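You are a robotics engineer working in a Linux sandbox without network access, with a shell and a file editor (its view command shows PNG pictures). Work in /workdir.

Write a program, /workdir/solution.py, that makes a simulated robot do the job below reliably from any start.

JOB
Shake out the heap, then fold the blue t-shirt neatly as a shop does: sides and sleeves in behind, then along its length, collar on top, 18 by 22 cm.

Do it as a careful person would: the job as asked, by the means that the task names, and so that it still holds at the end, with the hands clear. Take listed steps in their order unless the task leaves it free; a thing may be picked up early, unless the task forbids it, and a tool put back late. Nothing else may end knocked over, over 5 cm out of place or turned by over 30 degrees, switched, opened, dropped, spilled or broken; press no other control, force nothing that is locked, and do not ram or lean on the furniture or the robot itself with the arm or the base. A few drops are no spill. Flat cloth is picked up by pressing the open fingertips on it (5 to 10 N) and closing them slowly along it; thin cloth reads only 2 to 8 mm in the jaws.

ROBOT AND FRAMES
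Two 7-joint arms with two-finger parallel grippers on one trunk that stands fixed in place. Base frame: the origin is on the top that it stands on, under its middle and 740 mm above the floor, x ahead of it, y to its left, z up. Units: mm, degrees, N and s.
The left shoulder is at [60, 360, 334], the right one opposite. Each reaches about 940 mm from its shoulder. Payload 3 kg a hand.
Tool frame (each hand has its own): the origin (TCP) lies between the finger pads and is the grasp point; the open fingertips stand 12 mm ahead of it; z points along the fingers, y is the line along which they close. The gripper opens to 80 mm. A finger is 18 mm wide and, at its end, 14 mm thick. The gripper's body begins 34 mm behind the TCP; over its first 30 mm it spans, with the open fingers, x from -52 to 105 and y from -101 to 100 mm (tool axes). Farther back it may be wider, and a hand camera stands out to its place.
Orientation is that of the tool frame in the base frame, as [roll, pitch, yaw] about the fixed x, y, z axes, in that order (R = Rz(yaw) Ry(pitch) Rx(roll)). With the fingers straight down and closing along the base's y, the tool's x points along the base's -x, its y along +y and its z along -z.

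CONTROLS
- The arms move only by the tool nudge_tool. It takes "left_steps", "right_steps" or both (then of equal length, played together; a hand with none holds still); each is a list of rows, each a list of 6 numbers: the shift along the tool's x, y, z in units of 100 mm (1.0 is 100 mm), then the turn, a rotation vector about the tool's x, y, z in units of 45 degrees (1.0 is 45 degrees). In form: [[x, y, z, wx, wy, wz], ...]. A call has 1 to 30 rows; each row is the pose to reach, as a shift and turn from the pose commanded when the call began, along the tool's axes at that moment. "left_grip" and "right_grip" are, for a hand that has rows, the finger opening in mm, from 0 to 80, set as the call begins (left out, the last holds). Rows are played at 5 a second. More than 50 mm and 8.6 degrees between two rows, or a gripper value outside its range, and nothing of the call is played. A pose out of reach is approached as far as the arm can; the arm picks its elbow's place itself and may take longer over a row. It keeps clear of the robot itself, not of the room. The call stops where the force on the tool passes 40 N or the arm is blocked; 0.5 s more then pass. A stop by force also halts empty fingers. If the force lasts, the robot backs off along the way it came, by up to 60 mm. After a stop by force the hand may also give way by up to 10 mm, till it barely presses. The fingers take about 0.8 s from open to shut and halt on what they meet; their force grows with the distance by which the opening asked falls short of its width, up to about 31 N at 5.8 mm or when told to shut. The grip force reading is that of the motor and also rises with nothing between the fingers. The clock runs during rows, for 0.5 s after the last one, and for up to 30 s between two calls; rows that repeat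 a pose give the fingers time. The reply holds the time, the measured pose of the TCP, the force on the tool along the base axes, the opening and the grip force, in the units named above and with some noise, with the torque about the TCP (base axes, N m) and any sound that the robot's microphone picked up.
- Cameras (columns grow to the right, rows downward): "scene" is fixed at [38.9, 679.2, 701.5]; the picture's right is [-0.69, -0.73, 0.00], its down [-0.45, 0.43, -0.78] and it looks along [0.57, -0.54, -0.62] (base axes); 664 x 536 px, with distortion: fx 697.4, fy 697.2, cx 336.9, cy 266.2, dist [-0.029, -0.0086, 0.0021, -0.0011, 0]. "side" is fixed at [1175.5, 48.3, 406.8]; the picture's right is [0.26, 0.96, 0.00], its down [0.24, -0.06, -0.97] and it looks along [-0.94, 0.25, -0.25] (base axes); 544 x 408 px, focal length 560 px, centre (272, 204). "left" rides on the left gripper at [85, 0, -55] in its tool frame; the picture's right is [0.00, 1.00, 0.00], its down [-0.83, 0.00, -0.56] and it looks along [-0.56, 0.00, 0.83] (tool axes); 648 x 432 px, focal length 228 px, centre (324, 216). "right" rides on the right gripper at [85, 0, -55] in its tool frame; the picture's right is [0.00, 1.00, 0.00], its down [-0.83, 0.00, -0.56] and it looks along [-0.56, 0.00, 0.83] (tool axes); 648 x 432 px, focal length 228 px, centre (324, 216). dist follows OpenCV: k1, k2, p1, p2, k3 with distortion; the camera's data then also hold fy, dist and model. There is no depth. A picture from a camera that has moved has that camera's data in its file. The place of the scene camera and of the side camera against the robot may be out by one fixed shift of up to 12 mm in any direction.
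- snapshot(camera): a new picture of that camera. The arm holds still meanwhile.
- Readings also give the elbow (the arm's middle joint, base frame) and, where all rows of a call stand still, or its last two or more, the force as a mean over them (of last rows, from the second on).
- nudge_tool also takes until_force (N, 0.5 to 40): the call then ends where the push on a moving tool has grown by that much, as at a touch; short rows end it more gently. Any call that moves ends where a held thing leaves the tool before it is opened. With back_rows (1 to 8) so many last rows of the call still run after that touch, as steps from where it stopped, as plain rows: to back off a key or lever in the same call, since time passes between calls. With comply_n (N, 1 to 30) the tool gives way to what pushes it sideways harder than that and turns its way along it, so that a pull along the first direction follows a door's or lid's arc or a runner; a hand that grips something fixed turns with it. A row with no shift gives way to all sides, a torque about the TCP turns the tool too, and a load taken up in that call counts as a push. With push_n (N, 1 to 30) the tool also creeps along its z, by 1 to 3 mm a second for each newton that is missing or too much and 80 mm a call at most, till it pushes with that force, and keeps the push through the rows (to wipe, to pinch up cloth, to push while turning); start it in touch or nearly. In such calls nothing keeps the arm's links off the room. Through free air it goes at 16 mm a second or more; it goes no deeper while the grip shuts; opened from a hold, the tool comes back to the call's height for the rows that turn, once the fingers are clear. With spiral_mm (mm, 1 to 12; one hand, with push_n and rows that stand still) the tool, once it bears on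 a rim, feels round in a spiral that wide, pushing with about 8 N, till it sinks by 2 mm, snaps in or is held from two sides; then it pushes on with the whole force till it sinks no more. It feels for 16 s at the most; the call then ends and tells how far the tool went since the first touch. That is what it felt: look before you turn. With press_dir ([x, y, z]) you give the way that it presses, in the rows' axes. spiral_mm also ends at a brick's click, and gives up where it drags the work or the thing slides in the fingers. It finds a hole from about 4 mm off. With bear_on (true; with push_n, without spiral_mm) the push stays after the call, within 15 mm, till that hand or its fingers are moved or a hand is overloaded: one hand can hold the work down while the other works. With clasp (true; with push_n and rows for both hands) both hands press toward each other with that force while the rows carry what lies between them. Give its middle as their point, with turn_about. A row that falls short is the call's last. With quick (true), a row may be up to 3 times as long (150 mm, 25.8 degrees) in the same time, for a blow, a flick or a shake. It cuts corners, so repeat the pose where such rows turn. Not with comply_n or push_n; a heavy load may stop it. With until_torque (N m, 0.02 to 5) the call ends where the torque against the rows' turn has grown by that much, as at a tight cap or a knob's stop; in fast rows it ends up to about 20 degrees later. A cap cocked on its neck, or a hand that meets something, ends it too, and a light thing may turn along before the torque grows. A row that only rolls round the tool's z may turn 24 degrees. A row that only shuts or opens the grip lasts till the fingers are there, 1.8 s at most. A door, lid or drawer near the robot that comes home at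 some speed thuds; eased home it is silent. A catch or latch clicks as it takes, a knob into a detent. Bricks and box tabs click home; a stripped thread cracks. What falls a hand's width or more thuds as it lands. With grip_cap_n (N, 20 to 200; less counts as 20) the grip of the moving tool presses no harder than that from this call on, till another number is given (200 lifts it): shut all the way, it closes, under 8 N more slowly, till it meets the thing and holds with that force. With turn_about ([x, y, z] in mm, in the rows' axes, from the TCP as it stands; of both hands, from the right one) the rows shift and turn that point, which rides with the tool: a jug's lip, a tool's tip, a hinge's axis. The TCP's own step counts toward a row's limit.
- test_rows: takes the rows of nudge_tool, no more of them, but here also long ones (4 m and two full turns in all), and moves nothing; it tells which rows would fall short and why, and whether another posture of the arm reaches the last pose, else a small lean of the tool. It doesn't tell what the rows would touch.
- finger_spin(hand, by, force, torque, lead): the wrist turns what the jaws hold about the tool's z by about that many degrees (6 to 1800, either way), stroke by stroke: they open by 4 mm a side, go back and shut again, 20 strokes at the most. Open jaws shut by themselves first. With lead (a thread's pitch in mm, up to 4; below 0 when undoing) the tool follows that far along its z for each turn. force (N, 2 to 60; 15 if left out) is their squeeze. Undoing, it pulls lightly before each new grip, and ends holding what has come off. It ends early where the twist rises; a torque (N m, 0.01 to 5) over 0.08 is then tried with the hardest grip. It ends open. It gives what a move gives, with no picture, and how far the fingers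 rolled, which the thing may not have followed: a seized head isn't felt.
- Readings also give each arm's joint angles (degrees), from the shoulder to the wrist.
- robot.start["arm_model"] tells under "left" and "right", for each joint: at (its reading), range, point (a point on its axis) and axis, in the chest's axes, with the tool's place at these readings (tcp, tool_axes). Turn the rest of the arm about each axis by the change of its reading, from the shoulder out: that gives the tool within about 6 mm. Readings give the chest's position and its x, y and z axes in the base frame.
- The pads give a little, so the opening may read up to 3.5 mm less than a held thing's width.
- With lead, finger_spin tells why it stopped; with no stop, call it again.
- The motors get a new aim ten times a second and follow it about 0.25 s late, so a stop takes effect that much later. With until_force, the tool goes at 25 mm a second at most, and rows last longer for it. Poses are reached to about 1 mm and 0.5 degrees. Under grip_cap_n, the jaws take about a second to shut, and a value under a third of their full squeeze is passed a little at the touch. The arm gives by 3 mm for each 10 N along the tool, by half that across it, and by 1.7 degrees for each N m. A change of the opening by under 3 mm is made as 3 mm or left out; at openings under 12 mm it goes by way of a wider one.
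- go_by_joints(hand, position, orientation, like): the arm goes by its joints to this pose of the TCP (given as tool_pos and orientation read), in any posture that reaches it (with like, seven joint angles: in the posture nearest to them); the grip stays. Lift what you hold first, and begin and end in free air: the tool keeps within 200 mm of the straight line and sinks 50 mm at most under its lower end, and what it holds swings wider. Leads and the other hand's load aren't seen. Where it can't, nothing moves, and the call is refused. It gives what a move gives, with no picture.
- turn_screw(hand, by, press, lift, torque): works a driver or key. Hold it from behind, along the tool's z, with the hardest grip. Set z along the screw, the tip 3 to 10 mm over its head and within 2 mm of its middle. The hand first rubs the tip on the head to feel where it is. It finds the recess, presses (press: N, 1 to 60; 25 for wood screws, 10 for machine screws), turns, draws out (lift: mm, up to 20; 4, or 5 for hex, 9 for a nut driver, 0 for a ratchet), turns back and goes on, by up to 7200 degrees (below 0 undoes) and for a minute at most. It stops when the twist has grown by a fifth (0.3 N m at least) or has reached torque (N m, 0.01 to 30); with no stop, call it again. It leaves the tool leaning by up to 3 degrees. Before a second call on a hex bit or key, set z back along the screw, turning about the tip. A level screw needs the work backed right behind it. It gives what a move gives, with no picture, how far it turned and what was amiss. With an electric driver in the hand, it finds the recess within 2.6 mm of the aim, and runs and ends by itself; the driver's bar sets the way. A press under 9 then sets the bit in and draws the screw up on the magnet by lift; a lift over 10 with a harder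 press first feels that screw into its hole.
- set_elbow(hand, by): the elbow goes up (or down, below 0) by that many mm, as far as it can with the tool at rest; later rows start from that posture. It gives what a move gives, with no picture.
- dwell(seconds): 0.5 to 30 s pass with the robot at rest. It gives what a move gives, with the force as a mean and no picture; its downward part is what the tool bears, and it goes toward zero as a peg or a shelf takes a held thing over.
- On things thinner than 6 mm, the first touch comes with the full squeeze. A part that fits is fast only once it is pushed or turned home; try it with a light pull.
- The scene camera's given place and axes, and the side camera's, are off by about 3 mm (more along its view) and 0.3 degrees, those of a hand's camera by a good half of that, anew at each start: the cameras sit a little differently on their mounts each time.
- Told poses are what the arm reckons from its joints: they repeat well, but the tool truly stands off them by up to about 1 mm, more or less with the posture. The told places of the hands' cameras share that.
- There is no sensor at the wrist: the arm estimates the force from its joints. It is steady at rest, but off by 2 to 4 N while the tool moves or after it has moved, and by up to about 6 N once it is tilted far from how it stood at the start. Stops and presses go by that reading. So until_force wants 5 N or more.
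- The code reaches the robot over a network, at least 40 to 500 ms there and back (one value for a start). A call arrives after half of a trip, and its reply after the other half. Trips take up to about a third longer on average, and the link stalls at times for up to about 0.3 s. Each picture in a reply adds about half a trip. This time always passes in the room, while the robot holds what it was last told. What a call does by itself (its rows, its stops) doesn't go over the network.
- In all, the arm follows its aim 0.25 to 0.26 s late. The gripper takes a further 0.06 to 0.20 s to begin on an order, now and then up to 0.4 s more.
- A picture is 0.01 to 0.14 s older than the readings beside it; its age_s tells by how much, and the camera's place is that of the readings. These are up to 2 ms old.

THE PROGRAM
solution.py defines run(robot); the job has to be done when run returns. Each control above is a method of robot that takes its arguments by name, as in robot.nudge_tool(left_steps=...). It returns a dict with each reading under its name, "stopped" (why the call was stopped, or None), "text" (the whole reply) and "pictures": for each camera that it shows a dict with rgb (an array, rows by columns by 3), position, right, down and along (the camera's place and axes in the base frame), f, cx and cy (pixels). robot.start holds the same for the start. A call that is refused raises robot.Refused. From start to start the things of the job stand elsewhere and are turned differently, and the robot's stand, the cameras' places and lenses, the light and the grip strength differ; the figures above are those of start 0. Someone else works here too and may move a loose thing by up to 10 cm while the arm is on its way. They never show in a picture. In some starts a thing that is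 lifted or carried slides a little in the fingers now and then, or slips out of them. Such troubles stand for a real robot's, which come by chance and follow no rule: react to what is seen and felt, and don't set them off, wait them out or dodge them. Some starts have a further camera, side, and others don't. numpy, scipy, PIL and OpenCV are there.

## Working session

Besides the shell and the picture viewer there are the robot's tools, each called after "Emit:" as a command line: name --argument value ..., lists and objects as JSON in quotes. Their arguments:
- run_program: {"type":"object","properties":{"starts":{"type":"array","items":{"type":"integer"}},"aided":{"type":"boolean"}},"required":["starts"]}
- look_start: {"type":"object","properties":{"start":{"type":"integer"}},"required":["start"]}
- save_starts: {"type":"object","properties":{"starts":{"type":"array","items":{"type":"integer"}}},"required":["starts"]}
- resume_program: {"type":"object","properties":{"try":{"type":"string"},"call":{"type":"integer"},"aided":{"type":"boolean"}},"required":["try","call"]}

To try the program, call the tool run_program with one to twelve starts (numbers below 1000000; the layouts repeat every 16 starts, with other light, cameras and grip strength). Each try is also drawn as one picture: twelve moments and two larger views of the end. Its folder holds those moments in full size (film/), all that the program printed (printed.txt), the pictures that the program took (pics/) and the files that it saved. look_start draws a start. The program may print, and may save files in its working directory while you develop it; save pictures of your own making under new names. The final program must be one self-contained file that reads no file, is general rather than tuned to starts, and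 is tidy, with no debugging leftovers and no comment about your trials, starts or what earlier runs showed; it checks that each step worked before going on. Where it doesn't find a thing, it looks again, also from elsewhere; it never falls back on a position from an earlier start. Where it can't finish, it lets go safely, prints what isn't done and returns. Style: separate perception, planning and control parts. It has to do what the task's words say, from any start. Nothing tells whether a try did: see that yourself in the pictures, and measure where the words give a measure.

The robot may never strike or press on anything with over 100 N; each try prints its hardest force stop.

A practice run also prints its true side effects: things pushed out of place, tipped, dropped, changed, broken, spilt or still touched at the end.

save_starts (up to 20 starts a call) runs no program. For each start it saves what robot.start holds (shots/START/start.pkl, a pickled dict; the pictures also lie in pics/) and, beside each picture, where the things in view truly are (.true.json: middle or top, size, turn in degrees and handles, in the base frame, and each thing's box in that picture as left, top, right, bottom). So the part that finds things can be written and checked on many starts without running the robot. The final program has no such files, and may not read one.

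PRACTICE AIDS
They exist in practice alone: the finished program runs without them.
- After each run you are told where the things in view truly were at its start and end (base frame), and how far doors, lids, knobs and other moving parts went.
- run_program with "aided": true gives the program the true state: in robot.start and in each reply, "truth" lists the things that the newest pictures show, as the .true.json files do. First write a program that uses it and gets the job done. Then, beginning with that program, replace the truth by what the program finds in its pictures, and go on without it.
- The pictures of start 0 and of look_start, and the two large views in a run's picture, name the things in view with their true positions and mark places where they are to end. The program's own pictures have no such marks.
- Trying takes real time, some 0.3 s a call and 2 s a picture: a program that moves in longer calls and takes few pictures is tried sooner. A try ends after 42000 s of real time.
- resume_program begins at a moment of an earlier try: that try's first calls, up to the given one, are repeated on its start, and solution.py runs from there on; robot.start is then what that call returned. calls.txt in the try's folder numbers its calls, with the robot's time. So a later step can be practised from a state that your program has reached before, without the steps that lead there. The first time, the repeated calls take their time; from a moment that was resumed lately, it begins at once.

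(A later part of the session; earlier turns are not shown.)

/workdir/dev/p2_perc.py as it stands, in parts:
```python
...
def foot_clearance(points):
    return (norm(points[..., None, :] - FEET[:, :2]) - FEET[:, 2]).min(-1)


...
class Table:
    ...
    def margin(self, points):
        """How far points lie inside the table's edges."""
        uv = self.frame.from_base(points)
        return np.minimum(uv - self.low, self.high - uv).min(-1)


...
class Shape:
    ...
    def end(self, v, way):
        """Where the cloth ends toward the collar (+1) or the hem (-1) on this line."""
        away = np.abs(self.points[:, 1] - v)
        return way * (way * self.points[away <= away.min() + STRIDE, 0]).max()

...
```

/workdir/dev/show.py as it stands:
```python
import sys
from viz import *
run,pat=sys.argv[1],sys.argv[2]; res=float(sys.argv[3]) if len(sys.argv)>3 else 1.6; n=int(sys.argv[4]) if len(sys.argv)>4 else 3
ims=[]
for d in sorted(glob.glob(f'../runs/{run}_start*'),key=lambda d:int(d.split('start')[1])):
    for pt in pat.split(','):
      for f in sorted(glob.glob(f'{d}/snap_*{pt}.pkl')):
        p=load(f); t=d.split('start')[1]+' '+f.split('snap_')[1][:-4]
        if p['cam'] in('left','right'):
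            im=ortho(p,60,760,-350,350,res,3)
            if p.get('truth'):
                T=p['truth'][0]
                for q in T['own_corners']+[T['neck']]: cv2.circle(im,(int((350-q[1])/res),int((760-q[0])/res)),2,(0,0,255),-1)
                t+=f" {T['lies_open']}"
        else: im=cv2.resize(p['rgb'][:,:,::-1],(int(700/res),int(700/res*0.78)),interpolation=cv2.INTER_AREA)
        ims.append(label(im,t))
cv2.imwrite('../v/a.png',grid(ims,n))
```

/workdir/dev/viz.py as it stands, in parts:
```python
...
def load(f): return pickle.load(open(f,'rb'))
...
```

```bash
cd /workdir; ls runs/007_start3 runs/007_start3/*/ | head -60; cat runs/007_start3/log.txt; cat runs/007_start35/log.txt
```

```text
runs/007_start3:
calls.txt
film
film.png
log.txt
pics
printed.txt
snap_001_one_left.pkl
snap_002_one_right.pkl
snap_003_hung_side.pkl
snap_004_hung_scene.pkl
snap_005_two_left.pkl
snap_006_two_right.pkl
snap_007_f_side.pkl
snap_008_f_scene.pkl
snap_009_three_left.pkl
snap_010_three_right.pkl
snap_011_e_side.pkl
snap_012_e_scene.pkl
solution.py

runs/007_start3/film/:
00_0s.png
01_6s.png
02_12s.png
03_17s.png
04_28s.png
05_32s.png
06_45s.png
07_50s.png
08_53s.png
09_59s.png
10_60s.png
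11_60s.png

runs/007_start3/pics/:
000_left.json
000_left.png
000_right.json
000_right.png
000_scene.json
000_scene.png
000_side.json
000_side.png
010_left.json
010_left.png
011_right.json
011_right.png
017_side.json
017_side.png
018_scene.json
018_scene.png
024_left.json
024_left.png
025_right.json
025_right.png
033_side.json
033_side.png
034_scene.json
034_scene.png
near t 4.4 w 6975 l [400.8, 90.7, 21.4] F[-2, 3, 0] gap 40.0 r [460.4, -79.5, 21.3] F[1, 0, 2] gap 40.0 [[505, -15, 1], [432, -9, 1], [396, 102, 1], [465, -91, 1]] [348, 34, 5] 0.2 106.0
pressed t 5.5 w 7020 l [401.3, 90.1, 18.5] F[-2, 2, 2] gap 40.0 r [460.5, -79.8, 19.5] F[0, 0, 4] gap 40.0 [[505, -15, 1], [432, -9, 1], [397, 102, 1], [465, -91, 1]] [348, 34, 5] 0.2 106.0
closed t 7.6 w 7111 l [401.4, 90.2, 19.1] F[-2, 1, 2] gap 4.5 r [461.1, -79.2, 19.4] F[0, 0, 4] gap 6.0 [[505, -17, 1], [432, -9, 1], [397, 101, 9], [463, -93, 5]] [348, 35, 5] 0.19 105.0
laid t 12.3 w 7351 l [599.4, 189.4, 30.8] F[-2, 1, 1] gap 4.2 r [599.3, -189.1, 29.1] F[0, 0, 1] gap 5.2 [[353, -169, 10], [362, 137, 2], [599, 203, 23], [597, -209, 11]] [499, -15, 6] 0.6 34.0
one t 17.4 w 7448 l [360.2, 150.2, 479.7] F[0, 0, -1] gap 45.0 r [360.3, -150.1, 481.1] F[2, 0, 1] gap 45.2 [[353, -169, 10], [363, 138, 2], [604, 200, 11], [593, -210, 13]] [499, -16, 6] 0.61 35.0
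near t 21.3 w 7474 l [376.7, 125.0, 20.5] F[-4, 0, 4] gap 40.0 r [367.8, -155.9, 20.8] F[2, -1, 1] gap 40.2 [[353, -172, 11], [363, 138, 2], [604, 200, 11], [593, -210, 13]] [499, -16, 6] 0.61 35.0
pressed t 22.4 w 7498 l [376.8, 125.2, 19.8] F[-2, 0, 4] gap 40.0 r [367.6, -156.4, 16.8] F[1, -1, 1] gap 40.2 [[353, -175, 10], [363, 138, 2], [604, 200, 11], [593, -210, 13]] [499, -16, 6] 0.61 35.0
closed t 28.1 w 7662 l [376.7, 125.2, 19.8] F[-2, 1, 3] gap 0.0 r [367.6, -156.4, 16.9] F[1, -1, 1] gap 4.2 [[350, -172, 13], [362, 137, 2], [604, 200, 11], [591, -210, 13]] [498, -15, 6] 0.59 35.0
hung t 31.6 w 7759 l [519.3, 138.2, 520.3] F[-1, 2, 0] gap 0.0 r [521.5, -138.9, 519.3] F[0, -1, 0] gap 4.2 [[504, -155, 515], [511, -146, 228], [571, -35, 37], [492, -151, 203]] [637, -123, 94] 0.1 522.0
far t 33.4 w 7802 l [630.7, 137.0, 470.9] F[-2, 0, 0] gap 0.0 r [629.7, -136.4, 470.5] F[0, 0, 0] gap 4.2 [[613, -153, 466], [643, -142, 178], [629, -17, 7], [626, -134, 151]] [772, -111, 53] 0.11 473.0
laid t 37.1 w 7906 l [214.2, 137.1, 24.0] F[-1, 2, 1] gap 0.0 r [216.3, -135.0, 23.6] F[2, 0, 1] gap 4.2 [[199, -151, 27], [454, -115, 2], [637, -19, 7], [446, -142, 7]] [639, -140, 11] 0.4 42.0
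two t 41.5 w 7961 l [360.4, 150.2, 480.6] F[-4, 0, 1] gap 44.5 r [360.3, -149.8, 480.5] F[0, 0, 0] gap 44.5 [[192, -156, 6], [454, -115, 2], [637, -19, 7], [446, -142, 7]] [639, -140, 11] 0.4 41.0
near t 47.0 w 7996 l [619.5, -20.9, 20.3] F[-2, 0, 3] gap 35.5 r [443.4, -132.3, 22.9] F[0, -1, 6] gap 34.8 [[192, -155, 6], [455, -115, 1], [638, -19, 6], [447, -142, 1]] [639, -140, 12] 0.4 41.0
pressed t 48.6 w 8042 l [619.6, -20.7, 18.1] F[-2, -1, 3] gap 32.5 r [443.4, -132.3, 22.8] F[0, -1, 7] gap 34.8 [[192, -155, 6], [455, -115, 1], [638, -18, 6], [447, -142, 1]] [639, -140, 12] 0.41 41.0
closed t 50.5 w 8098 l [619.9, -20.6, 18.4] F[-1, 1, 2] gap 3.0 r [443.6, -131.5, 23.3] F[1, 0, 7] gap 7.0 [[194, -155, 5], [457, -121, 1], [636, -15, 5], [447, -143, 1]] [639, -137, 9] 0.4 42.0
folded t 53.0 w 8167 l [527.0, -36.8, 163.6] F[-1, 1, 2] gap 3.0 r [426.6, -136.2, 42.5] F[2, 0, 0] gap 6.8 [[182, -155, 5], [439, -131, 2], [534, -19, 143], [431, -155, 6]] [615, -110, 2] 0.37 176.0
open t 54.8 w 8215 l [527.1, -36.8, 163.4] F[-1, 1, 2] gap 30.0 r [426.7, -136.2, 42.4] F[2, 0, 0] gap 29.8 [[181, -155, 5], [438, -128, 2], [534, 66, 3], [431, -155, 5]] [616, -111, 2] 0.43 44.0
three t 58.6 w 8238 l [361.0, 149.4, 481.3] F[0, 1, -1] gap 30.0 r [360.0, -151.0, 480.9] F[2, 0, 0] gap 29.8 [[181, -155, 5], [438, -128, 2], [534, 66, 3], [431, -155, 5]] [616, -111, 2] 0.43 44.0
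near t 4.4 w 6956 l [401.0, 90.4, 21.4] F[1, 1, 1] gap 40.1 r [461.3, -78.8, 20.8] F[0, -1, 2] gap 40.1 [[505, -15, 1], [432, -9, 1], [396, 102, 1], [465, -90, 1]] [348, 34, 5] 0.2 106.0
pressed t 5.4 w 6997 l [401.1, 90.6, 19.2] F[2, 1, 2] gap 40.1 r [461.3, -79.0, 19.5] F[0, -1, 3] gap 40.1 [[505, -15, 1], [432, -9, 1], [396, 102, 1], [465, -90, 1]] [348, 34, 5] 0.2 106.0
closed t 6.6 w 7057 l [401.5, 89.4, 18.6] F[1, 1, 6] gap 4.2 r [461.7, -78.1, 19.1] F[1, -1, 5] gap 5.9 [[505, -16, 1], [432, -9, 1], [398, 100, 5], [465, -93, 1]] [348, 35, 5] 0.19 105.0
laid t 11.2 w 7261 l [599.1, 190.1, 28.0] F[0, 0, 2] gap 4.2 r [599.2, -189.8, 27.6] F[-1, -1, 2] gap 5.7 [[352, -179, 2], [361, 131, 2], [599, 204, 17], [577, -200, 9]] [501, -15, 6] 0.59 33.0
one t 16.0 w 7356 l [359.4, 149.8, 480.0] F[1, 0, 0] gap 44.8 r [360.8, -148.4, 480.3] F[2, 0, -1] gap 44.6 [[352, -179, 2], [361, 131, 2], [609, 198, 13], [569, -199, 11]] [500, -14, 6] 0.62 33.0
near t 19.6 w 7377 l [373.3, 115.4, 20.5] F[2, 0, 1] gap 39.9 r [365.5, -163.2, 20.8] F[1, -1, 2] gap 39.7 [[352, -179, 2], [361, 131, 2], [609, 198, 13], [569, -199, 11]] [500, -14, 6] 0.62 33.0
pressed t 20.6 w 7405 l [373.4, 115.2, 17.9] F[2, 1, 1] gap 39.9 r [365.1, -163.3, 18.6] F[1, -1, 2] gap 39.7 [[352, -179, 2], [361, 131, 2], [609, 198, 13], [569, -199, 11]] [500, -14, 6] 0.62 33.0
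closed t 26.2 w 7561 l [373.6, 115.1, 16.4] F[1, 1, 7] gap 2.3 r [365.3, -163.1, 15.2] F[0, -2, 7] gap 2.7 [[353, -175, 2], [361, 115, 1], [609, 198, 13], [569, -199, 11]] [500, -14, 6] 0.61 33.0
hung t 29.5 w 7646 l [520.9, 137.4, 517.1] F[1, -1, -1] gap 2.3 r [520.9, -138.7, 517.4] F[0, -1, 0] gap 2.7 [[508, -139, 493], [508, 137, 503], [535, 167, 181], [541, -180, 187]] [558, -1, 110] 0.21 515.0
far t 33.8 w 7733 l [628.9, 137.2, 469.4] F[1, 1, -1] gap 2.3 r [628.8, -137.6, 469.7] F[0, -1, -1] gap 2.7 [[616, -141, 446], [616, 137, 455], [605, 168, 128], [588, -167, 134]] [621, -4, 54] 0.17 468.0
laid t 38.1 w 7838 l [216.8, 136.3, 24.0] F[1, 0, 0] gap 2.3 r [216.4, -138.7, 24.3] F[1, 0, 2] gap 2.7 [[201, -144, 7], [200, 136, 15], [505, 162, 6], [516, -156, 5]] [623, 3, 2] 0.92 34.0
two t 42.3 w 7881 l [361.0, 149.8, 479.1] F[0, 0, -2] gap 44.6 r [359.3, -149.7, 480.5] F[0, 0, -2] gap 45.0 [[201, -159, 12], [196, 137, 5], [505, 162, 6], [516, -156, 5]] [623, 3, 2] 0.93 34.0
near t 47.8 w 7913 l [549.5, 142.0, 21.5] F[2, 0, 2] gap 34.8 r [212.6, 123.3, 20.8] F[0, -2, 2] gap 35.0 [[201, -159, 12], [197, 137, 4], [505, 162, 6], [516, -156, 5]] [623, 3, 2] 0.93 33.0
pressed t 48.8 w 7937 l [550.0, 142.2, 18.5] F[2, 0, 1] gap 34.8 r [212.1, 122.9, 17.8] F[0, -1, 2] gap 35.0 [[201, -159, 12], [196, 137, 3], [505, 163, 5], [516, -156, 5]] [623, 3, 2] 0.93 32.0
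closed t 54.4 w 8051 l [550.1, 141.7, 15.0] F[1, 2, 7] gap 2.1 r [213.1, 123.5, 15.6] F[1, -2, 7] gap 6.3 [[200, -157, 13], [212, 137, 2], [505, 164, 4], [515, -156, 5]] [620, 8, 2] 0.91 29.0
folded t 57.2 w 8101 l [551.8, 24.6, 20.0] F[-1, 1, 1] gap 2.1 r [213.2, 31.3, 21.0] F[2, 0, 2] gap 4.8 [[200, -158, 13], [212, 45, 7], [517, 110, 20], [515, -156, 5]] [619, 9, 2] 0.69 30.0
open t 58.6 w 8134 l [551.5, 24.7, 20.1] F[0, 0, 1] gap 29.8 r [212.9, 31.1, 20.5] F[0, 0, 2] gap 29.6 [[200, -157, 13], [211, 43, 11], [518, 111, 18], [515, -156, 5]] [620, 9, 2] 0.69 32.0
three t 63.5 w 8166 l [360.3, 149.4, 480.9] F[2, 0, -1] gap 30.0 r [359.8, -150.4, 479.9] F[1, 0, 0] gap 29.8 [[200, -157, 13], [208, 42, 13], [518, 113, 14], [515, -156, 5]] [619, 9, 2] 0.69 31.0
```

```bash
cd /workdir/dev; python show.py 007 'one_left,two_left,three_left' 2.2 6
```

```text
(no output)
```

View /workdir/v/a.png

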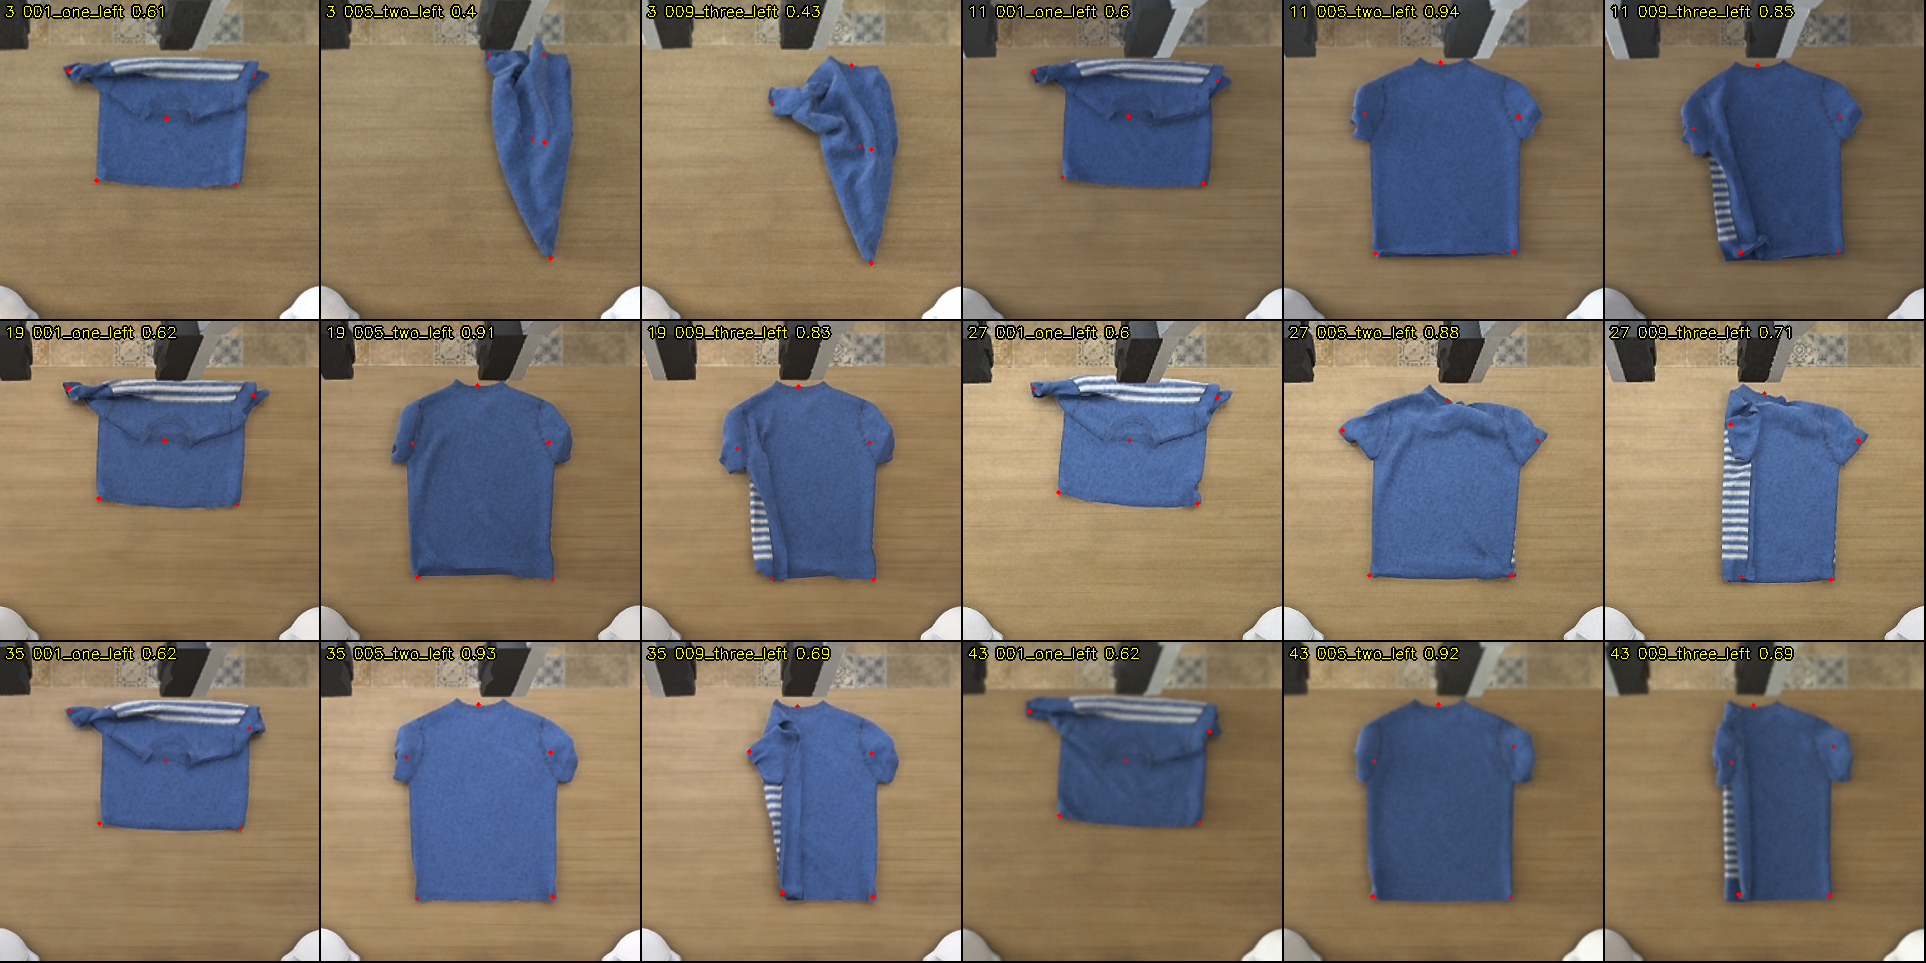

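```bash
cd /workdir/dev
python - <<'E'
import pickle
for s in range(16):
    d=pickle.load(open(f'../shots/{s}/start.pkl','rb')); print(s,d['chest position'],d['left_tool_pos'],d['left_orientation'],d['right_tool_pos'],d['right_orientation'],list(d['pictures']))
E
cat > p1_head.py <<'E'
"""Shake out a heaped t-shirt and fold it shop style with two arms.

The shirt is opened by two corners of its outline, taken up again by the hem, shaken and laid
on its striped front. Both sides are folded onto the plain back, then the collar end is folded
over the hem. The hand cameras look at the result of every step before the next is chosen.

Lengths are in mm and angles in degrees, in the base frame. A tool pose is
[x, y, z, yaw, tilt, roll]: with all angles zero the fingers point down and close along y.
A stance is the poses of the left and the right hand; a path is a series of stances.
"""
from dataclasses import dataclass
from itertools import combinations

import cv2
import numpy as np
from scipy import ndimage
from scipy.spatial.transform import Rotation

BOTH = (0, 1)
NAME = ("left", "right")
SIDE = (1.0, -1.0)
UP = np.array([0.0, 0.0, 1.0])

FOLDED_WIDTH, FOLDED_LENGTH = 180.0, 220.0
HEM_WIDTH, SHIRT_LENGTH, SLEEVE_SPAN = 315.0, 435.0, 420.0


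# ---------------------------------------------------------------- geometry

def dot(a, b):
    return (a * b).sum(-1)


def norm(v):
    return np.linalg.norm(v, axis=-1)


def unit(v):
    return v / np.maximum(norm(v), 1e-9)[..., None]


def left_of(v):
    return np.stack([-v[..., 1], v[..., 0]], -1)


def heading(v):
    return np.degrees(np.arctan2(v[..., 1], v[..., 0]))


def direction(angle):
    return np.stack([np.cos(np.radians(angle)), np.sin(np.radians(angle))], -1)


def wrap(angle, period=360.0):
    return (angle + period / 2) % period - period / 2


@dataclass
class Frame:
    """Axes on the table: u runs from the hem to the collar, v to the left of it."""
    origin: np.ndarray
    along: np.ndarray

    @property
    def across(self):
        return left_of(self.along)

    def to_base(self, uv):
        return self.origin + np.asarray(uv, float) @ np.array([self.along, self.across])

    def from_base(self, xy):
        return (np.asarray(xy, float) - self.origin) @ np.array([self.along, self.across]).T
E
cat > p3_arm.py <<'E'


# ---------------------------------------------------------------- planning: the arms

SHOULDERS = np.array([[60.0, 360.0, 334.0], [60.0, -360.0, 334.0]])
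UPPER_ARM, FOREARM, WRIST_OFFSET, HAND_LENGTH = 326.6, 392.8, 88.0, 207.0
ARM_RADII = np.array([65, 65, 55, 55, 60, 55, 50, 32, 32, 32, 24, 30.0])
TRUNK = np.array([[0, 0, 30, 55], [25, 0, 100, 45], [-40, 0, 220, 25], [-65, 0, 340, 25], [-100, 0, 480, 25]]
                 + [[60, y, z, 75] for y in (-360, 360) for z in (40, 140, 240, 334)], float)
FINGERS_DOWN = np.diag([-1.0, 1.0, -1.0])
PARKED = np.array([[350, 430, 430, 0, 0, 0], [350, -430, 430, 0, 0, 0]], float)
LEANS = np.array([(turn, tilt) for turn in (0, -1, 1) for tilt in (0, -12, -24, 14)], float)
LEAN_COST = 10 * np.abs(LEANS[:, 0]) + 0.4 * np.abs(LEANS[:, 1])
HOVER = 150.0
AMPLE = 25.0  # more slack than this is no better


def tool_axes(poses):
    angles = poses[..., [5, 4, 3]].reshape(-1, 3) * [1, -1, 1]
    axes = Rotation.from_euler("xyz", angles, degrees=True).as_matrix() @ FINGERS_DOWN
    return axes.reshape(poses.shape[:-1] + (3, 3))


def unwound(hand, point, yaw):
    """This yaw, counted within the range that the wrist has over this point."""
    middle = heading(point - SHOULDERS[hand]) - 45 * SIDE[hand]
    return middle + wrap(yaw - middle)


def gap(a, a_radii, b, b_radii):
    """The least distance between two sets of balls."""
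    squares = dot(a, a)[..., :, None] + dot(b, b)[..., None, :] - 2 * a @ b.swapaxes(-1, -2)
    return (np.sqrt(np.abs(squares)) - a_radii[:, None] - b_radii).min((-1, -2))


def posture(hand, poses):
    """Balls that cover the arm, elbow up, and its slack: how far it is from its nearest limit."""
    shoulder, point = SHOULDERS[hand], poses[..., :3]
    x, y, z = np.moveaxis(tool_axes(poses), -1, 0)
    head = point - HAND_LENGTH * z
    ahead = unit((head - shoulder) * [1, 1, 0])
    forearm = np.zeros_like(ahead)
    for _ in range(3):
        lean = forearm + 0.8 * ahead
        out = unit(lean - dot(lean, z)[..., None] * z)
        wrist = head - WRIST_OFFSET * out
        span, line = norm(wrist - shoulder), unit(wrist - shoulder)
        base = np.clip(span, 200.0, 715.0)[..., None]
        foot = (UPPER_ARM ** 2 - FOREARM ** 2 + base ** 2) / (2 * base)
        rise = unit(UP - line[..., 2:] * line)
        elbow = shoulder + foot * line + np.sqrt(UPPER_ARM ** 2 - foot ** 2) * rise
        limb = unit(wrist - elbow)
        forearm = unit(limb - 0.215 * np.cross(np.cross(line, rise), limb))
    bend = np.degrees(np.arctan2(dot(forearm, out), dot(forearm, z)))
    turned = poses[..., 3] - heading(point - shoulder)
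    twist = SIDE[hand] * (turned + wrap(np.degrees(np.arctan2(-dot(out, y), -dot(out, x))) - turned))
    palm = point - 66 * z
    balls = np.stack([(shoulder + elbow) / 2, elbow, (2 * elbow + wrist) / 3, (elbow + 2 * wrist) / 3, wrist, head,
                      point - 130 * z, palm, palm + 72 * y, palm - 72 * y, point + 88 * x - 57 * z, point - 15 * z], -2)
    trunk = gap(balls[..., 3:, :], ARM_RADII[3:], TRUNK[:, :3], TRUNK[:, 3])
    return balls, np.min([span - 225, 710 - span, 2 * (bend + 33), 2 * (twist + 197), 2 * (112 - twist), trunk - 15], 0)


def stance_slack(left, right):
    """The slack of both arms together, which includes the room between them."""
    (left_balls, left_slack), (right_balls, right_slack) = posture(0, left), posture(1, right)
    room = gap(left_balls, ARM_RADII, right_balls, ARM_RADII) - 25
    return np.minimum(np.minimum(left_slack, right_slack), room)


def divide(path, step, turn=8.0):
    """The stances after a path's first, filled in so that none is far from the one before."""
    rows = []
    for a, b in zip(path[:-1], path[1:]):
        count = max(norm((b - a)[:, :3]).max() / step, norm((b - a)[:, 3:]).max() / turn, 1)
        rows.extend(np.linspace(a, b, int(np.ceil(count)) + 1)[1:])
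    return np.array(rows)


def route(start, goal):
    """A way through free air: straight, one hand after the other, or round by the sides."""
    ways = []
    for via in ([], [PARKED], [np.array([PARKED[0], start[1]]), PARKED], [np.array([start[0], PARKED[1]]), PARKED]):
        last = via[-1] if via else start
        for middle in ([], [np.array([goal[0], last[1]])], [np.array([last[0], goal[1]])]):
            way = [*via, *middle, goal]
            rows = divide([start, *way], 40.0)
            ways.append((min(stance_slack(rows[:, 0], rows[:, 1]).min(), 15.0) - 0.1 * len(rows), way))
    return max(ways, key=lambda entry: entry[0])[1]


@dataclass
class Track:
    """What one hand does with the cloth, from the pinch to the release."""
    points: np.ndarray
    closing: np.ndarray  # heading of the line along which the fingers close, at each point
    freedom: float  # by how much that heading may be missed
    inward: np.ndarray  # into the cloth at the pinch


@dataclass
class Plan:
    path: np.ndarray  # hover, pinch, the way with the cloth, retreat
    inward: dict  # for each hand that pinches
    slack: float
    merit: float


def choices(hand, track, count):
    """The poses in which a hand could follow a track, by half-turn, waypoint and lean."""
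    poses = np.zeros((2, count + 2, len(LEANS), 6))
    if track is None:
        return poses + PARKED[hand]
    points, closing = np.pad(track.points, ((1, 1), (0, 0)), "edge"), np.pad(track.closing, 1, "edge")
    points[[0, -1], 2] = HOVER
    first = unwound(hand, points[0], closing[0] + np.array([-90.0, 90.0]))
    poses[..., :3] = points[:, None]
    poses[..., 3] = np.add.outer(first, closing - closing[0])[..., None] + track.freedom * LEANS[:, 0]
    poses[..., 4] = LEANS[:, 1]
    return poses


def assign(first, second=None):
    """The best way to give one or two tracks to the hands."""
    plans = []
    count = len(first.points)
    steps = np.arange(count + 2)
    for tracks in ((first, second), (second, first)):
        left, right = (choices(hand, tracks[hand], count) for hand in BOTH)
        slack = stance_slack(left[:, None, :, :, None], right[None, :, :, None, :]).reshape(2, 2, count + 2, -1)
        merit = 3 * np.minimum(slack, AMPLE) - np.add.outer(LEAN_COST, LEAN_COST).ravel()
        inward = {hand: tracks[hand].inward for hand in BOTH if tracks[hand]}
        for i, j in np.ndindex(2, 2):
            best = merit[i, j].argmax(-1)
            path = np.stack([left[i, steps, best // len(LEANS)], right[j, steps, best % len(LEANS)]], 1)
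            effort = 0.03 * np.abs(path[0, :, 3]).sum() + 0.02 * norm(path[1, :, :3] - SHOULDERS)[list(inward)].sum()
            merits = merit[i, j, steps, best]
            plans.append(Plan(path, inward, slack[i, j, steps, best].min(), (merits.min() + merits.mean()) / 2 - effort))
    return max(plans, key=lambda plan: plan.merit)
E
cat > p4_plan.py <<'E'


# ---------------------------------------------------------------- planning: the cloth

MIDDLE = np.array([410.0, 0.0])  # both arms work well around here
TOUCH = 27.0  # tool height from which the fingers feel their way down
INSET = 13.0  # of a pinch from the cloth's edge
CREASE = FOLDED_WIDTH / 2 + 2  # a side fold comes to lie a little inside its line
HEM_GRIP = HEM_WIDTH - 38
HANG = 6  # index of the waypoint at which a lifted shirt is stretched; it is shaken at the next
FLAT_SHIRT = np.array([(u, side * v) for side in (1, -1) for u, v in
                       ((0, 0), (0, 80), (0, 160), (130, 160), (260, 205), (350, 220), (405, 165), (440, 60))], float)
HALF_OPEN_SHIRT = np.array([(u, side * v) for side in (1, -1) for u, v in
                            ((0, 0), (0, 220), (140, 180), (280, 165), (290, 0))], float)


def look_stance(spot):
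    x, y = np.clip(spot[0] + 50, 340, 540), np.clip(spot[1], -290, 290)
    return np.array([[x, y + 150 * side, 520, 0, -18, 0] for side in SIDE])


def survey_stance(x):
    return np.array([[x, 200 * side, 620, 0, -14, 0] for side in SIDE], float)


def arc(start, shift, closing, end_height, freedom=20.0):
    """Turn a piece of cloth over, along a half ellipse that keeps it slack."""
    angles = np.radians(np.arange(0, 181, 30))
    ground = start + np.outer(1 - np.cos(angles), shift) / 2
    heights = np.linspace(TOUCH, end_height, len(angles)) + 0.4 * norm(shift) * np.sin(angles)
    return Track(np.column_stack([ground, heights]), np.full(len(angles), heading(closing)), freedom, unit(shift))


def side_track(frame, side, u, reach):
    """Bring the edge that reaches out this far at u over the crease line."""
    overhang = reach - CREASE
    travel = 2 * (overhang - INSET) if overhang > 45 else 2 * overhang
    return arc(frame.to_base([u, side * (reach - INSET)]), -side * travel * frame.across, frame.across, 28.0)


def side_tracks(shape, side):
    """For the lower and the upper half: a track for whatever still reaches over the crease line."""
    beyond = shape.points[side * shape.points[:, 1] > CREASE + 9]
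    tracks = []
    for part, slant in ((beyond[beyond[:, 0] < 200], -0.35), (beyond[beyond[:, 0] >= 200], 0.35)):
        if len(part) > 2:
            if (side * part[:, 1]).max() < CREASE + 45:
                slant = 0.0
            u = max(part[(part @ [slant, side]).argmax(), 0], 16.0)
            tracks.append(side_track(shape.frame, side, u, max(shape.edge(u, side), CREASE + 9)))
    return tracks


def plan_side(tracks):
    plan = assign(*tracks)
    if plan.slack > 0 or len(tracks) == 1:
        return plan
    return assign(max(tracks, key=lambda track: norm(track.points[-1] - track.points[0])))


def length_track(frame, length, u, v):
    """Carry a shoulder over so that the collar comes to lie above the hem."""
    return arc(frame.to_base([u, v]), (length - 2 * u) * frame.along, frame.along, 42.0, 15.0)


def plan_length(shape):
    lines = [side * (FOLDED_WIDTH / 2 - 18) for side in SIDE]
    return assign(*[length_track(shape.frame, shape.length, shape.end(v, 1) - INSET, v) for v in lines])


def fold_slack(frame):
    """The slack that the arms will have in folding a shirt that lies flat here."""
    folds = [(side_track(frame, side, 16, HEM_WIDTH / 2), side_track(frame, side, 340, SLEEVE_SPAN / 2)) for side in SIDE]
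    folds.append([length_track(frame, SHIRT_LENGTH, SHIRT_LENGTH - 30, side * (FOLDED_WIDTH / 2 - 18)) for side in SIDE])
    return min(assign(*tracks).slack for tracks in folds)


def regrip_slack(frame):
    """The slack that the arms will have in taking the hem of a shirt that lies half open here."""
    spots = [np.append(frame.to_base([250, side * HEM_GRIP / 2]), TOUCH) for side in SIDE]
    return assign(*[Track(spot[None], heading(frame.across)[None], 20.0, frame.along) for spot in spots]).slack


@dataclass
class Place:
    frame: Frame
    centre: np.ndarray
    merit: float


def find_places(table, footprint, next_slack):
    """For each direction, the best place on the table to lay this footprint for the next step."""
    centres = np.stack(np.meshgrid(np.arange(250, 530, 15.0), np.arange(-180, 181, 20.0)), -1).reshape(-1, 2)
    middle = np.array([footprint[:, 0].max() / 2, 0.0])
    places = []
    for angle in heading(table.frame.along) + np.arange(0, 360, 22.5):
        points = centres[:, None] + Frame(np.zeros(2), direction(angle)).to_base(footprint - middle)
        margins = np.minimum(table.margin(points), foot_clearance(points) - 20).min(-1)
        merits = np.minimum(margins, 40) - norm(centres - MIDDLE) / 12
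        best = merits.argmax()
        frame = Frame(centres[best] - middle[0] * direction(angle), direction(angle))
        if margins[best] > -10:
            places.append(Place(frame, centres[best], merits[best] + 3 * min(next_slack(frame) - 15, 0)))
    return sorted(places, key=lambda place: -place.merit)


@dataclass
class Pinch:
    point: np.ndarray
    closing: float
    inward: np.ndarray


def lay_tracks(pinches, frame, width, drop, hang_height, closing, freedom):
    """Lift by two pinches, hang the shirt over its far end's place and draw it out toward u = 0.

    The first pinch ends at +v. In the air the fingers close at the given angle to the held edge.
    """
    edge = pinches[0].point - pinches[1].point
    turn = wrap(heading(frame.across) - heading(edge))
    share = np.r_[0, np.linspace(0, 1, HANG - 1)]
    lifts = np.r_[TOUCH, np.linspace(80, hang_height, HANG - 1)]
    centre = (pinches[0].point + pinches[1].point) / 2
    centres = centre + np.outer(share, frame.to_base([drop, 0]) - centre)
    descent = np.array([(drop, hang_height), *np.linspace((drop - 20, drop - 30), (60, 60), 4), (15, TOUCH)])
    tracks = []
    for pinch, side in zip(pinches, SIDE):
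        rising = centres + side * norm(edge) / 2 * direction(heading(edge) + turn * share)
        sinking = frame.to_base([(u, side * width / 2) for u in descent[:, 0]])
        points = np.vstack([np.column_stack([rising, lifts]), np.column_stack([sinking, descent[:, 1]])])
        twist = turn + wrap(heading(edge) + closing - pinch.closing, 180.0)
        tracks.append(Track(points, pinch.closing + twist * np.r_[share, np.ones(len(descent))], freedom, pinch.inward))
    return tracks


def best_lay(places, options):
    """The best of the plans that options(frame) offers for these places, with its place."""
    best = (None, None, -np.inf)
    for place in places:
        if place.merit + 3 * AMPLE < best[2] + 15:
            break
        for tracks in options(place.frame):
            plan = assign(*tracks)
            merit = place.merit + plan.merit - abs(tracks[0].closing[-1] - tracks[0].closing[0]) / 15
            if plan.slack > 0 and merit > best[2]:
                best = (plan, place, merit)
    return best[:2]


def plan_hem_lay(hem, places):
    """Lay the shirt on its front by the hem; if the front is up, the corners change sides."""
    pinches = []
    for corner, side in zip(hem.corners, SIDE):
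        inward = hem.frame.along - side * hem.frame.across
        pinches.append(Pinch(corner.point + INSET * inward, heading(hem.frame.across), unit(inward)))
    if hem.face_up:
        pinches.reverse()
    return best_lay(places, lambda frame: [lay_tracks(pinches, frame, HEM_GRIP, SHIRT_LENGTH - 5, 510.0, 0.0, 20.0)])


def corner_pinch(corner):
    return Pinch(corner.point + INSET * corner.inward, heading(corner.inward) + 90, corner.inward)


def corner_pairs(sight, last_held):
    """Pairs of corners to open the shirt by, best first: far apart, sharp, plain and not just tried."""
    pairs = []
    for pair in combinations(sight.corners, 2):
        points = np.array([corner.point for corner in pair])
        distance = norm(points[0] - points[1])
        merit = min(distance, 450) + sum(min(corner.turn, 100) - 120 * corner.striped for corner in pair)
        if last_held is not None and norm(points[:, None] - last_held).min(-1).max() < 70:
            merit -= 400
        if distance > 150:
            pairs.append((merit, pair))
    return [pair for _, pair in sorted(pairs, key=lambda entry: -entry[0])]


def plan_spread(corners, places):
    pinches = [corner_pinch(corner) for corner in corners]
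    width = max(norm(pinches[0].point - pinches[1].point), SLEEVE_SPAN - 2 * INSET)
    return best_lay(places, lambda frame: [lay_tracks(order, frame, width, 290.0, 420.0, 90.0, 30.0)
                                           for order in (pinches, pinches[::-1])])


def plan_drag(corners):
    """Draw one of these corners toward the middle, where both hands reach it."""
    plans = []
    for corner in corners:
        pinch = corner_pinch(corner)
        way = MIDDLE - pinch.point
        shift = 150 * unit(unit(way) - 0.7 * corner.inward)
        ground = pinch.point + np.outer([0, 0.1, 0.9, 1], shift)
        plan = assign(Track(np.column_stack([ground, [TOUCH, 50, 50, 30]]), np.full(4, pinch.closing), 30.0, pinch.inward))
        if plan.slack > 0:
            plans.append((dot(unit(way), corner.inward), plan))
    return min(plans, key=lambda entry: entry[0], default=(0, None))[1]
E
cat p1_head.py p2_perc.py p3_arm.py p4_plan.py > /tmp/all.py
cat > t3.py <<'E'
import pickle,time
exec(open('/tmp/all.py').read())
tabs=pickle.load(open('tabs.pkl','rb'))
for s in (3,9,13,2,12,7):
    o,a,l,h=tabs[s]; T=Table(Frame(o,a),l,h); t=time.time()
    P=find_places(T,FLAT_SHIRT,fold_slack); t1=time.time()-t
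    print(s,'flat',round(t1,1),[(int(heading(p.frame.along)),p.centre.astype(int).tolist(),round(p.merit),round(fold_slack(p.frame))) for p in P])
    t=time.time(); P=find_places(T,HALF_OPEN_SHIRT,regrip_slack); t1=time.time()-t
    print(s,'half',round(t1,1),[(int(heading(p.frame.along)),p.centre.astype(int).tolist(),round(p.merit)) for p in P])
E
python t3.py
```

```text
0 [-0.1, -0.0, 334.0] [425.8, 533.7, 372.3] [180.0, 0.0, 180.0] [666.0, 14.5, 265.4] [180.0, 0.1, -180.0] ['scene', 'right', 'left', 'side']
1 [0.1, 0.0, 334.1] [442.6, 521.3, 323.1] [-180.0, 0.0, 179.9] [611.6, 32.4, 352.6] [180.0, -0.1, -180.0] ['scene', 'right', 'left', 'side']
2 [0.1, 0.0, 334.0] [470.8, 219.5, 311.1] [-180.0, 0.0, 180.0] [556.9, -237.8, 266.9] [-180.0, 0.0, 179.9] ['scene', 'right', 'left', 'side']
3 [-0.0, 0.1, 333.8] [575.3, 304.8, 342.2] [-180.0, 0.0, 180.0] [661.3, -151.3, 331.0] [180.0, 0.0, 180.0] ['scene', 'right', 'left', 'side']
4 [0.3, 0.3, 334.0] [468.6, 490.8, 325.8] [180.0, 0.0, -179.9] [570.6, 67.7, 362.4] [180.0, 0.0, -180.0] ['scene', 'right', 'left', 'side']
5 [-0.1, -0.0, 334.3] [465.6, 484.5, 316.4] [180.0, 0.0, -180.0] [554.8, 75.1, 323.4] [180.0, 0.0, 180.0] ['scene', 'right', 'left', 'side']
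6 [0.1, 0.1, 333.8] [638.9, 257.0, 299.3] [-180.0, 0.0, 180.0] [550.4, -173.1, 293.4] [180.0, 0.0, -179.9] ['scene', 'right', 'left', 'side']
7 [-0.0, -0.0, 334.1] [488.9, 235.5, 350.9] [180.0, 0.0, 180.0] [603.5, -233.4, 306.4] [180.0, 0.1, -180.0] ['scene', 'right', 'left', 'side']
8 [0.1, -0.0, 334.1] [668.5, 149.8, 351.2] [-180.0, 0.0, -180.0] [487.1, -330.1, 310.0] [180.0, 0.0, 180.0] ['scene', 'right', 'left', 'side']
9 [0.1, 0.0, 333.9] [489.0, 248.3, 368.2] [180.0, 0.0, 180.0] [648.3, -131.8, 317.7] [180.0, 0.0, -180.0] ['scene', 'right', 'left', 'side']
10 [0.1, 0.0, 333.9] [422.7, 521.4, 352.4] [179.9, 0.0, 179.9] [551.2, 97.1, 343.6] [-180.0, 0.0, -180.0] ['scene', 'right', 'left', 'side']
11 [-0.0, -0.0, 333.9] [449.1, 300.1, 347.4] [180.0, 0.0, -179.9] [599.4, -241.6, 302.3] [-179.9, 0.1, -179.9] ['scene', 'right', 'left', 'side']
12 [-0.2, 0.0, 334.1] [616.6, 145.3, 264.7] [180.0, 0.0, 180.0] [465.9, -240.7, 315.7] [180.0, 0.0, 179.9] ['scene', 'right', 'left', 'side']
13 [-0.0, 0.1, 333.9] [455.4, 494.0, 326.1] [180.0, 0.0, 180.0] [564.7, 38.4, 319.5] [-179.9, -0.1, -179.9] ['scene', 'right', 'left', 'side']
14 [-0.1, -0.2, 333.9] [590.7, 250.5, 277.7] [-180.0, -0.1, -180.0] [516.4, -161.0, 334.9] [180.0, -0.1, -179.9] ['scene', 'right', 'left', 'side']
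15 [0.1, -0.1, 333.9] [482.8, 413.0, 339.8] [-179.9, 0.1, -179.9] [538.9, -112.9, 334.6] [-180.0, 0.0, 179.9] ['scene', 'right', 'left', 'side']
3 flat 0.9 [(-136, [340, 80], 21, 12), (134, [340, -100], 20, 12), (179, [385, 0], 11, 6), (-1, [385, 0], 4, 4), (-113, [370, 0], -9, 0), (89, [385, 0], -14, -2), (-68, [355, 0], -15, -2), (-91, [385, 0], -22, -5), (111, [370, 0], -22, -5), (66, [355, 0], -23, -4), (-23, [370, 0], -24, -5), (-46, [355, 40], -38, -9), (21, [370, 0], -40, -10), (44, [355, -40], -49, -13), (-158, [340, 0], -83, -24), (156, [340, 0], -88, -26)]
3 half 0.1 [(179, [415, 0], 40), (-23, [415, 0], 40), (-1, [415, 0], 40), (21, [415, 0], 40), (-68, [400, 0], 39), (66, [400, 0], 39), (89, [385, 0], 38), (156, [385, 0], 38), (-158, [385, 0], 38), (-91, [385, 0], 38), (-46, [385, 0], 38), (44, [385, 0], 38), (134, [340, 0], 34), (-136, [340, 0], 34), (-113, [340, 0], 34), (111, [340, 0], 30)]
9 flat 0.8 [(-111, [295, -40], -82, -14), (113, [295, 60], -92, -16), (91, [280, 40], -95, -23), (-66, [265, 40], -96, -20), (-21, [280, -140], -99, -20), (-89, [280, -40], -100, -27), (-179, [295, 0], -104, -22), (68, [265, -40], -108, -24), (-156, [265, 100], -114, -19), (23, [280, 140], -115, -25), (158, [265, -100], -120, -21), (-44, [265, 80], -125, -28), (1, [310, -20], -145, -34), (46, [265, -80], -149, -36), (-134, [265, 100], -153, -30), (136, [265, -80], -164, -34)]
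9 half 0.1 [(1, [355, 0], 35), (-179, [355, 0], 35), (23, [310, 0], 32), (-21, [310, 0], 32), (68, [295, -60], 29), (-44, [280, -60], 28), (-66, [295, 80], 28), (46, [280, 80], 27), (-89, [280, 60], 27), (91, [280, -60], 25), (136, [250, -80], 18), (-156, [280, 0], 17), (-111, [250, -140], 16), (158, [280, 0], 12), (113, [250, 140], 11), (-134, [250, -120], -9)]
13 flat 0.8 [(-112, [310, -80], -49, -10), (112, [310, 80], -49, -10), (180, [325, 0], -51, -13), (0, [325, -40], -67, -17), (67, [295, -20], -70, -18), (-67, [295, 20], -70, -18), (22, [310, 140], -78, -20), (-22, [310, -140], -78, -20), (90, [325, 0], -81, -23), (-90, [325, 0], -81, -23), (135, [295, -100], -108, -24), (-135, [295, 100], -108, -24), (45, [295, -80], -118, -34), (-45, [295, 80], -118, -34), (157, [310, 20], -146, -36), (-157, [310, -20], -146, -36)]
13 half 0.1 [(0, [400, 0], 39), (180, [400, 0], 39), (22, [355, 0], 35), (-22, [355, 0], 35), (67, [340, -40], 33), (-67, [340, 40], 33), (90, [325, 0], 33), (157, [325, 0], 33), (-157, [325, 0], 33), (-90, [325, 0], 33), (45, [325, 40], 32), (-45, [325, -40], 32), (135, [280, -80], 27), (-135, [280, 80], 27), (-112, [280, -40], 15), (112, [280, 40], 15)]
2 flat 0.8 [(-135, [325, 120], 3, 7), (45, [340, 120], -27, 0), (22, [295, 140], -86, -20), (-67, [265, 60], -100, -23), (-157, [310, 100], -103, -21), (135, [340, 120], -116, -30), (112, [280, 100], -117, -24), (67, [340, 120], -157, -39), (-112, [310, 120], -180, -43), (-22, [325, 120], -204, -52), (-45, [310, 100], -205, -62), (180, [295, 100], -212, -51), (157, [325, 140], -216, -56), (0, [310, 100], -221, -56), (90, [265, 80], -224, -56), (-90, [325, 100], -232, -59)]
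2 half 0.1 [(135, [370, 60], 34), (-45, [370, 60], 31), (-67, [310, 60], 30), (-22, [310, 60], 30), (22, [280, 60], 28), (112, [310, 100], 28), (45, [325, 120], 28), (-135, [325, 120], 28), (-90, [280, 60], 25), (0, [340, 120], 25), (-112, [340, 100], 22), (90, [325, 160], 4), (157, [295, 80], 3), (-157, [265, 120], -22), (67, [310, 160], -22), (180, [250, 80], -147)]
12 flat 0.8 [(-134, [370, 40], 35, 27), (46, [385, 60], 35, 23), (136, [370, 40], 14, 8), (-44, [370, 40], -4, 2), (-156, [355, 40], -40, -9), (113, [325, 60], -63, -16), (-111, [355, 60], -66, -15), (0, [340, 60], -71, -19), (23, [340, 60], -71, -20), (-66, [370, 60], -76, -22), (-21, [370, 60], -79, -20), (-179, [325, 60], -90, -22), (91, [340, 80], -118, -35), (158, [355, 80], -127, -36), (68, [370, 60], -140, -43), (-89, [325, 40], -178, -55)]
12 half 0.1 [(136, [415, 0], 40), (-44, [415, 0], 40), (-66, [385, 20], 37), (-21, [385, 20], 37), (-111, [370, 20], 36), (23, [370, 20], 36), (46, [370, 40], 35), (113, [370, 40], 35), (-134, [370, 40], 35), (-89, [370, 40], 35), (0, [370, 40], 35), (158, [370, 40], 35), (91, [355, 80], 32), (-156, [355, 80], 32), (68, [370, 100], 31), (-179, [325, 60], -8)]
7 flat 0.8 [(45, [370, 100], 31, 22), (-135, [370, 100], 31, 25), (-157, [355, 100], -4, 4), (135, [370, 100], -13, 0), (22, [340, 120], -50, -11), (-45, [325, 60], -51, -13), (-112, [340, 120], -65, -15), (112, [325, 120], -72, -18), (-67, [310, 60], -85, -24), (67, [355, 100], -113, -33), (90, [280, 60], -137, -36), (0, [325, 80], -147, -40), (180, [325, 100], -165, -44), (-90, [340, 100], -196, -56), (-22, [355, 120], -250, -75), (157, [355, 140], -283, -87)]
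7 half 0.1 [(135, [385, 20], 37), (-45, [385, 20], 37), (-67, [355, 40], 34), (-22, [355, 40], 34), (-112, [370, 80], 33), (22, [370, 80], 33), (-90, [340, 60], 32), (0, [340, 60], 32), (45, [325, 60], 31), (112, [325, 60], 31), (157, [325, 60], 31), (-135, [325, 60], 31), (-157, [295, 80], 28), (67, [355, 140], 27), (90, [355, 140], 27), (180, [295, 80], -113)]
```

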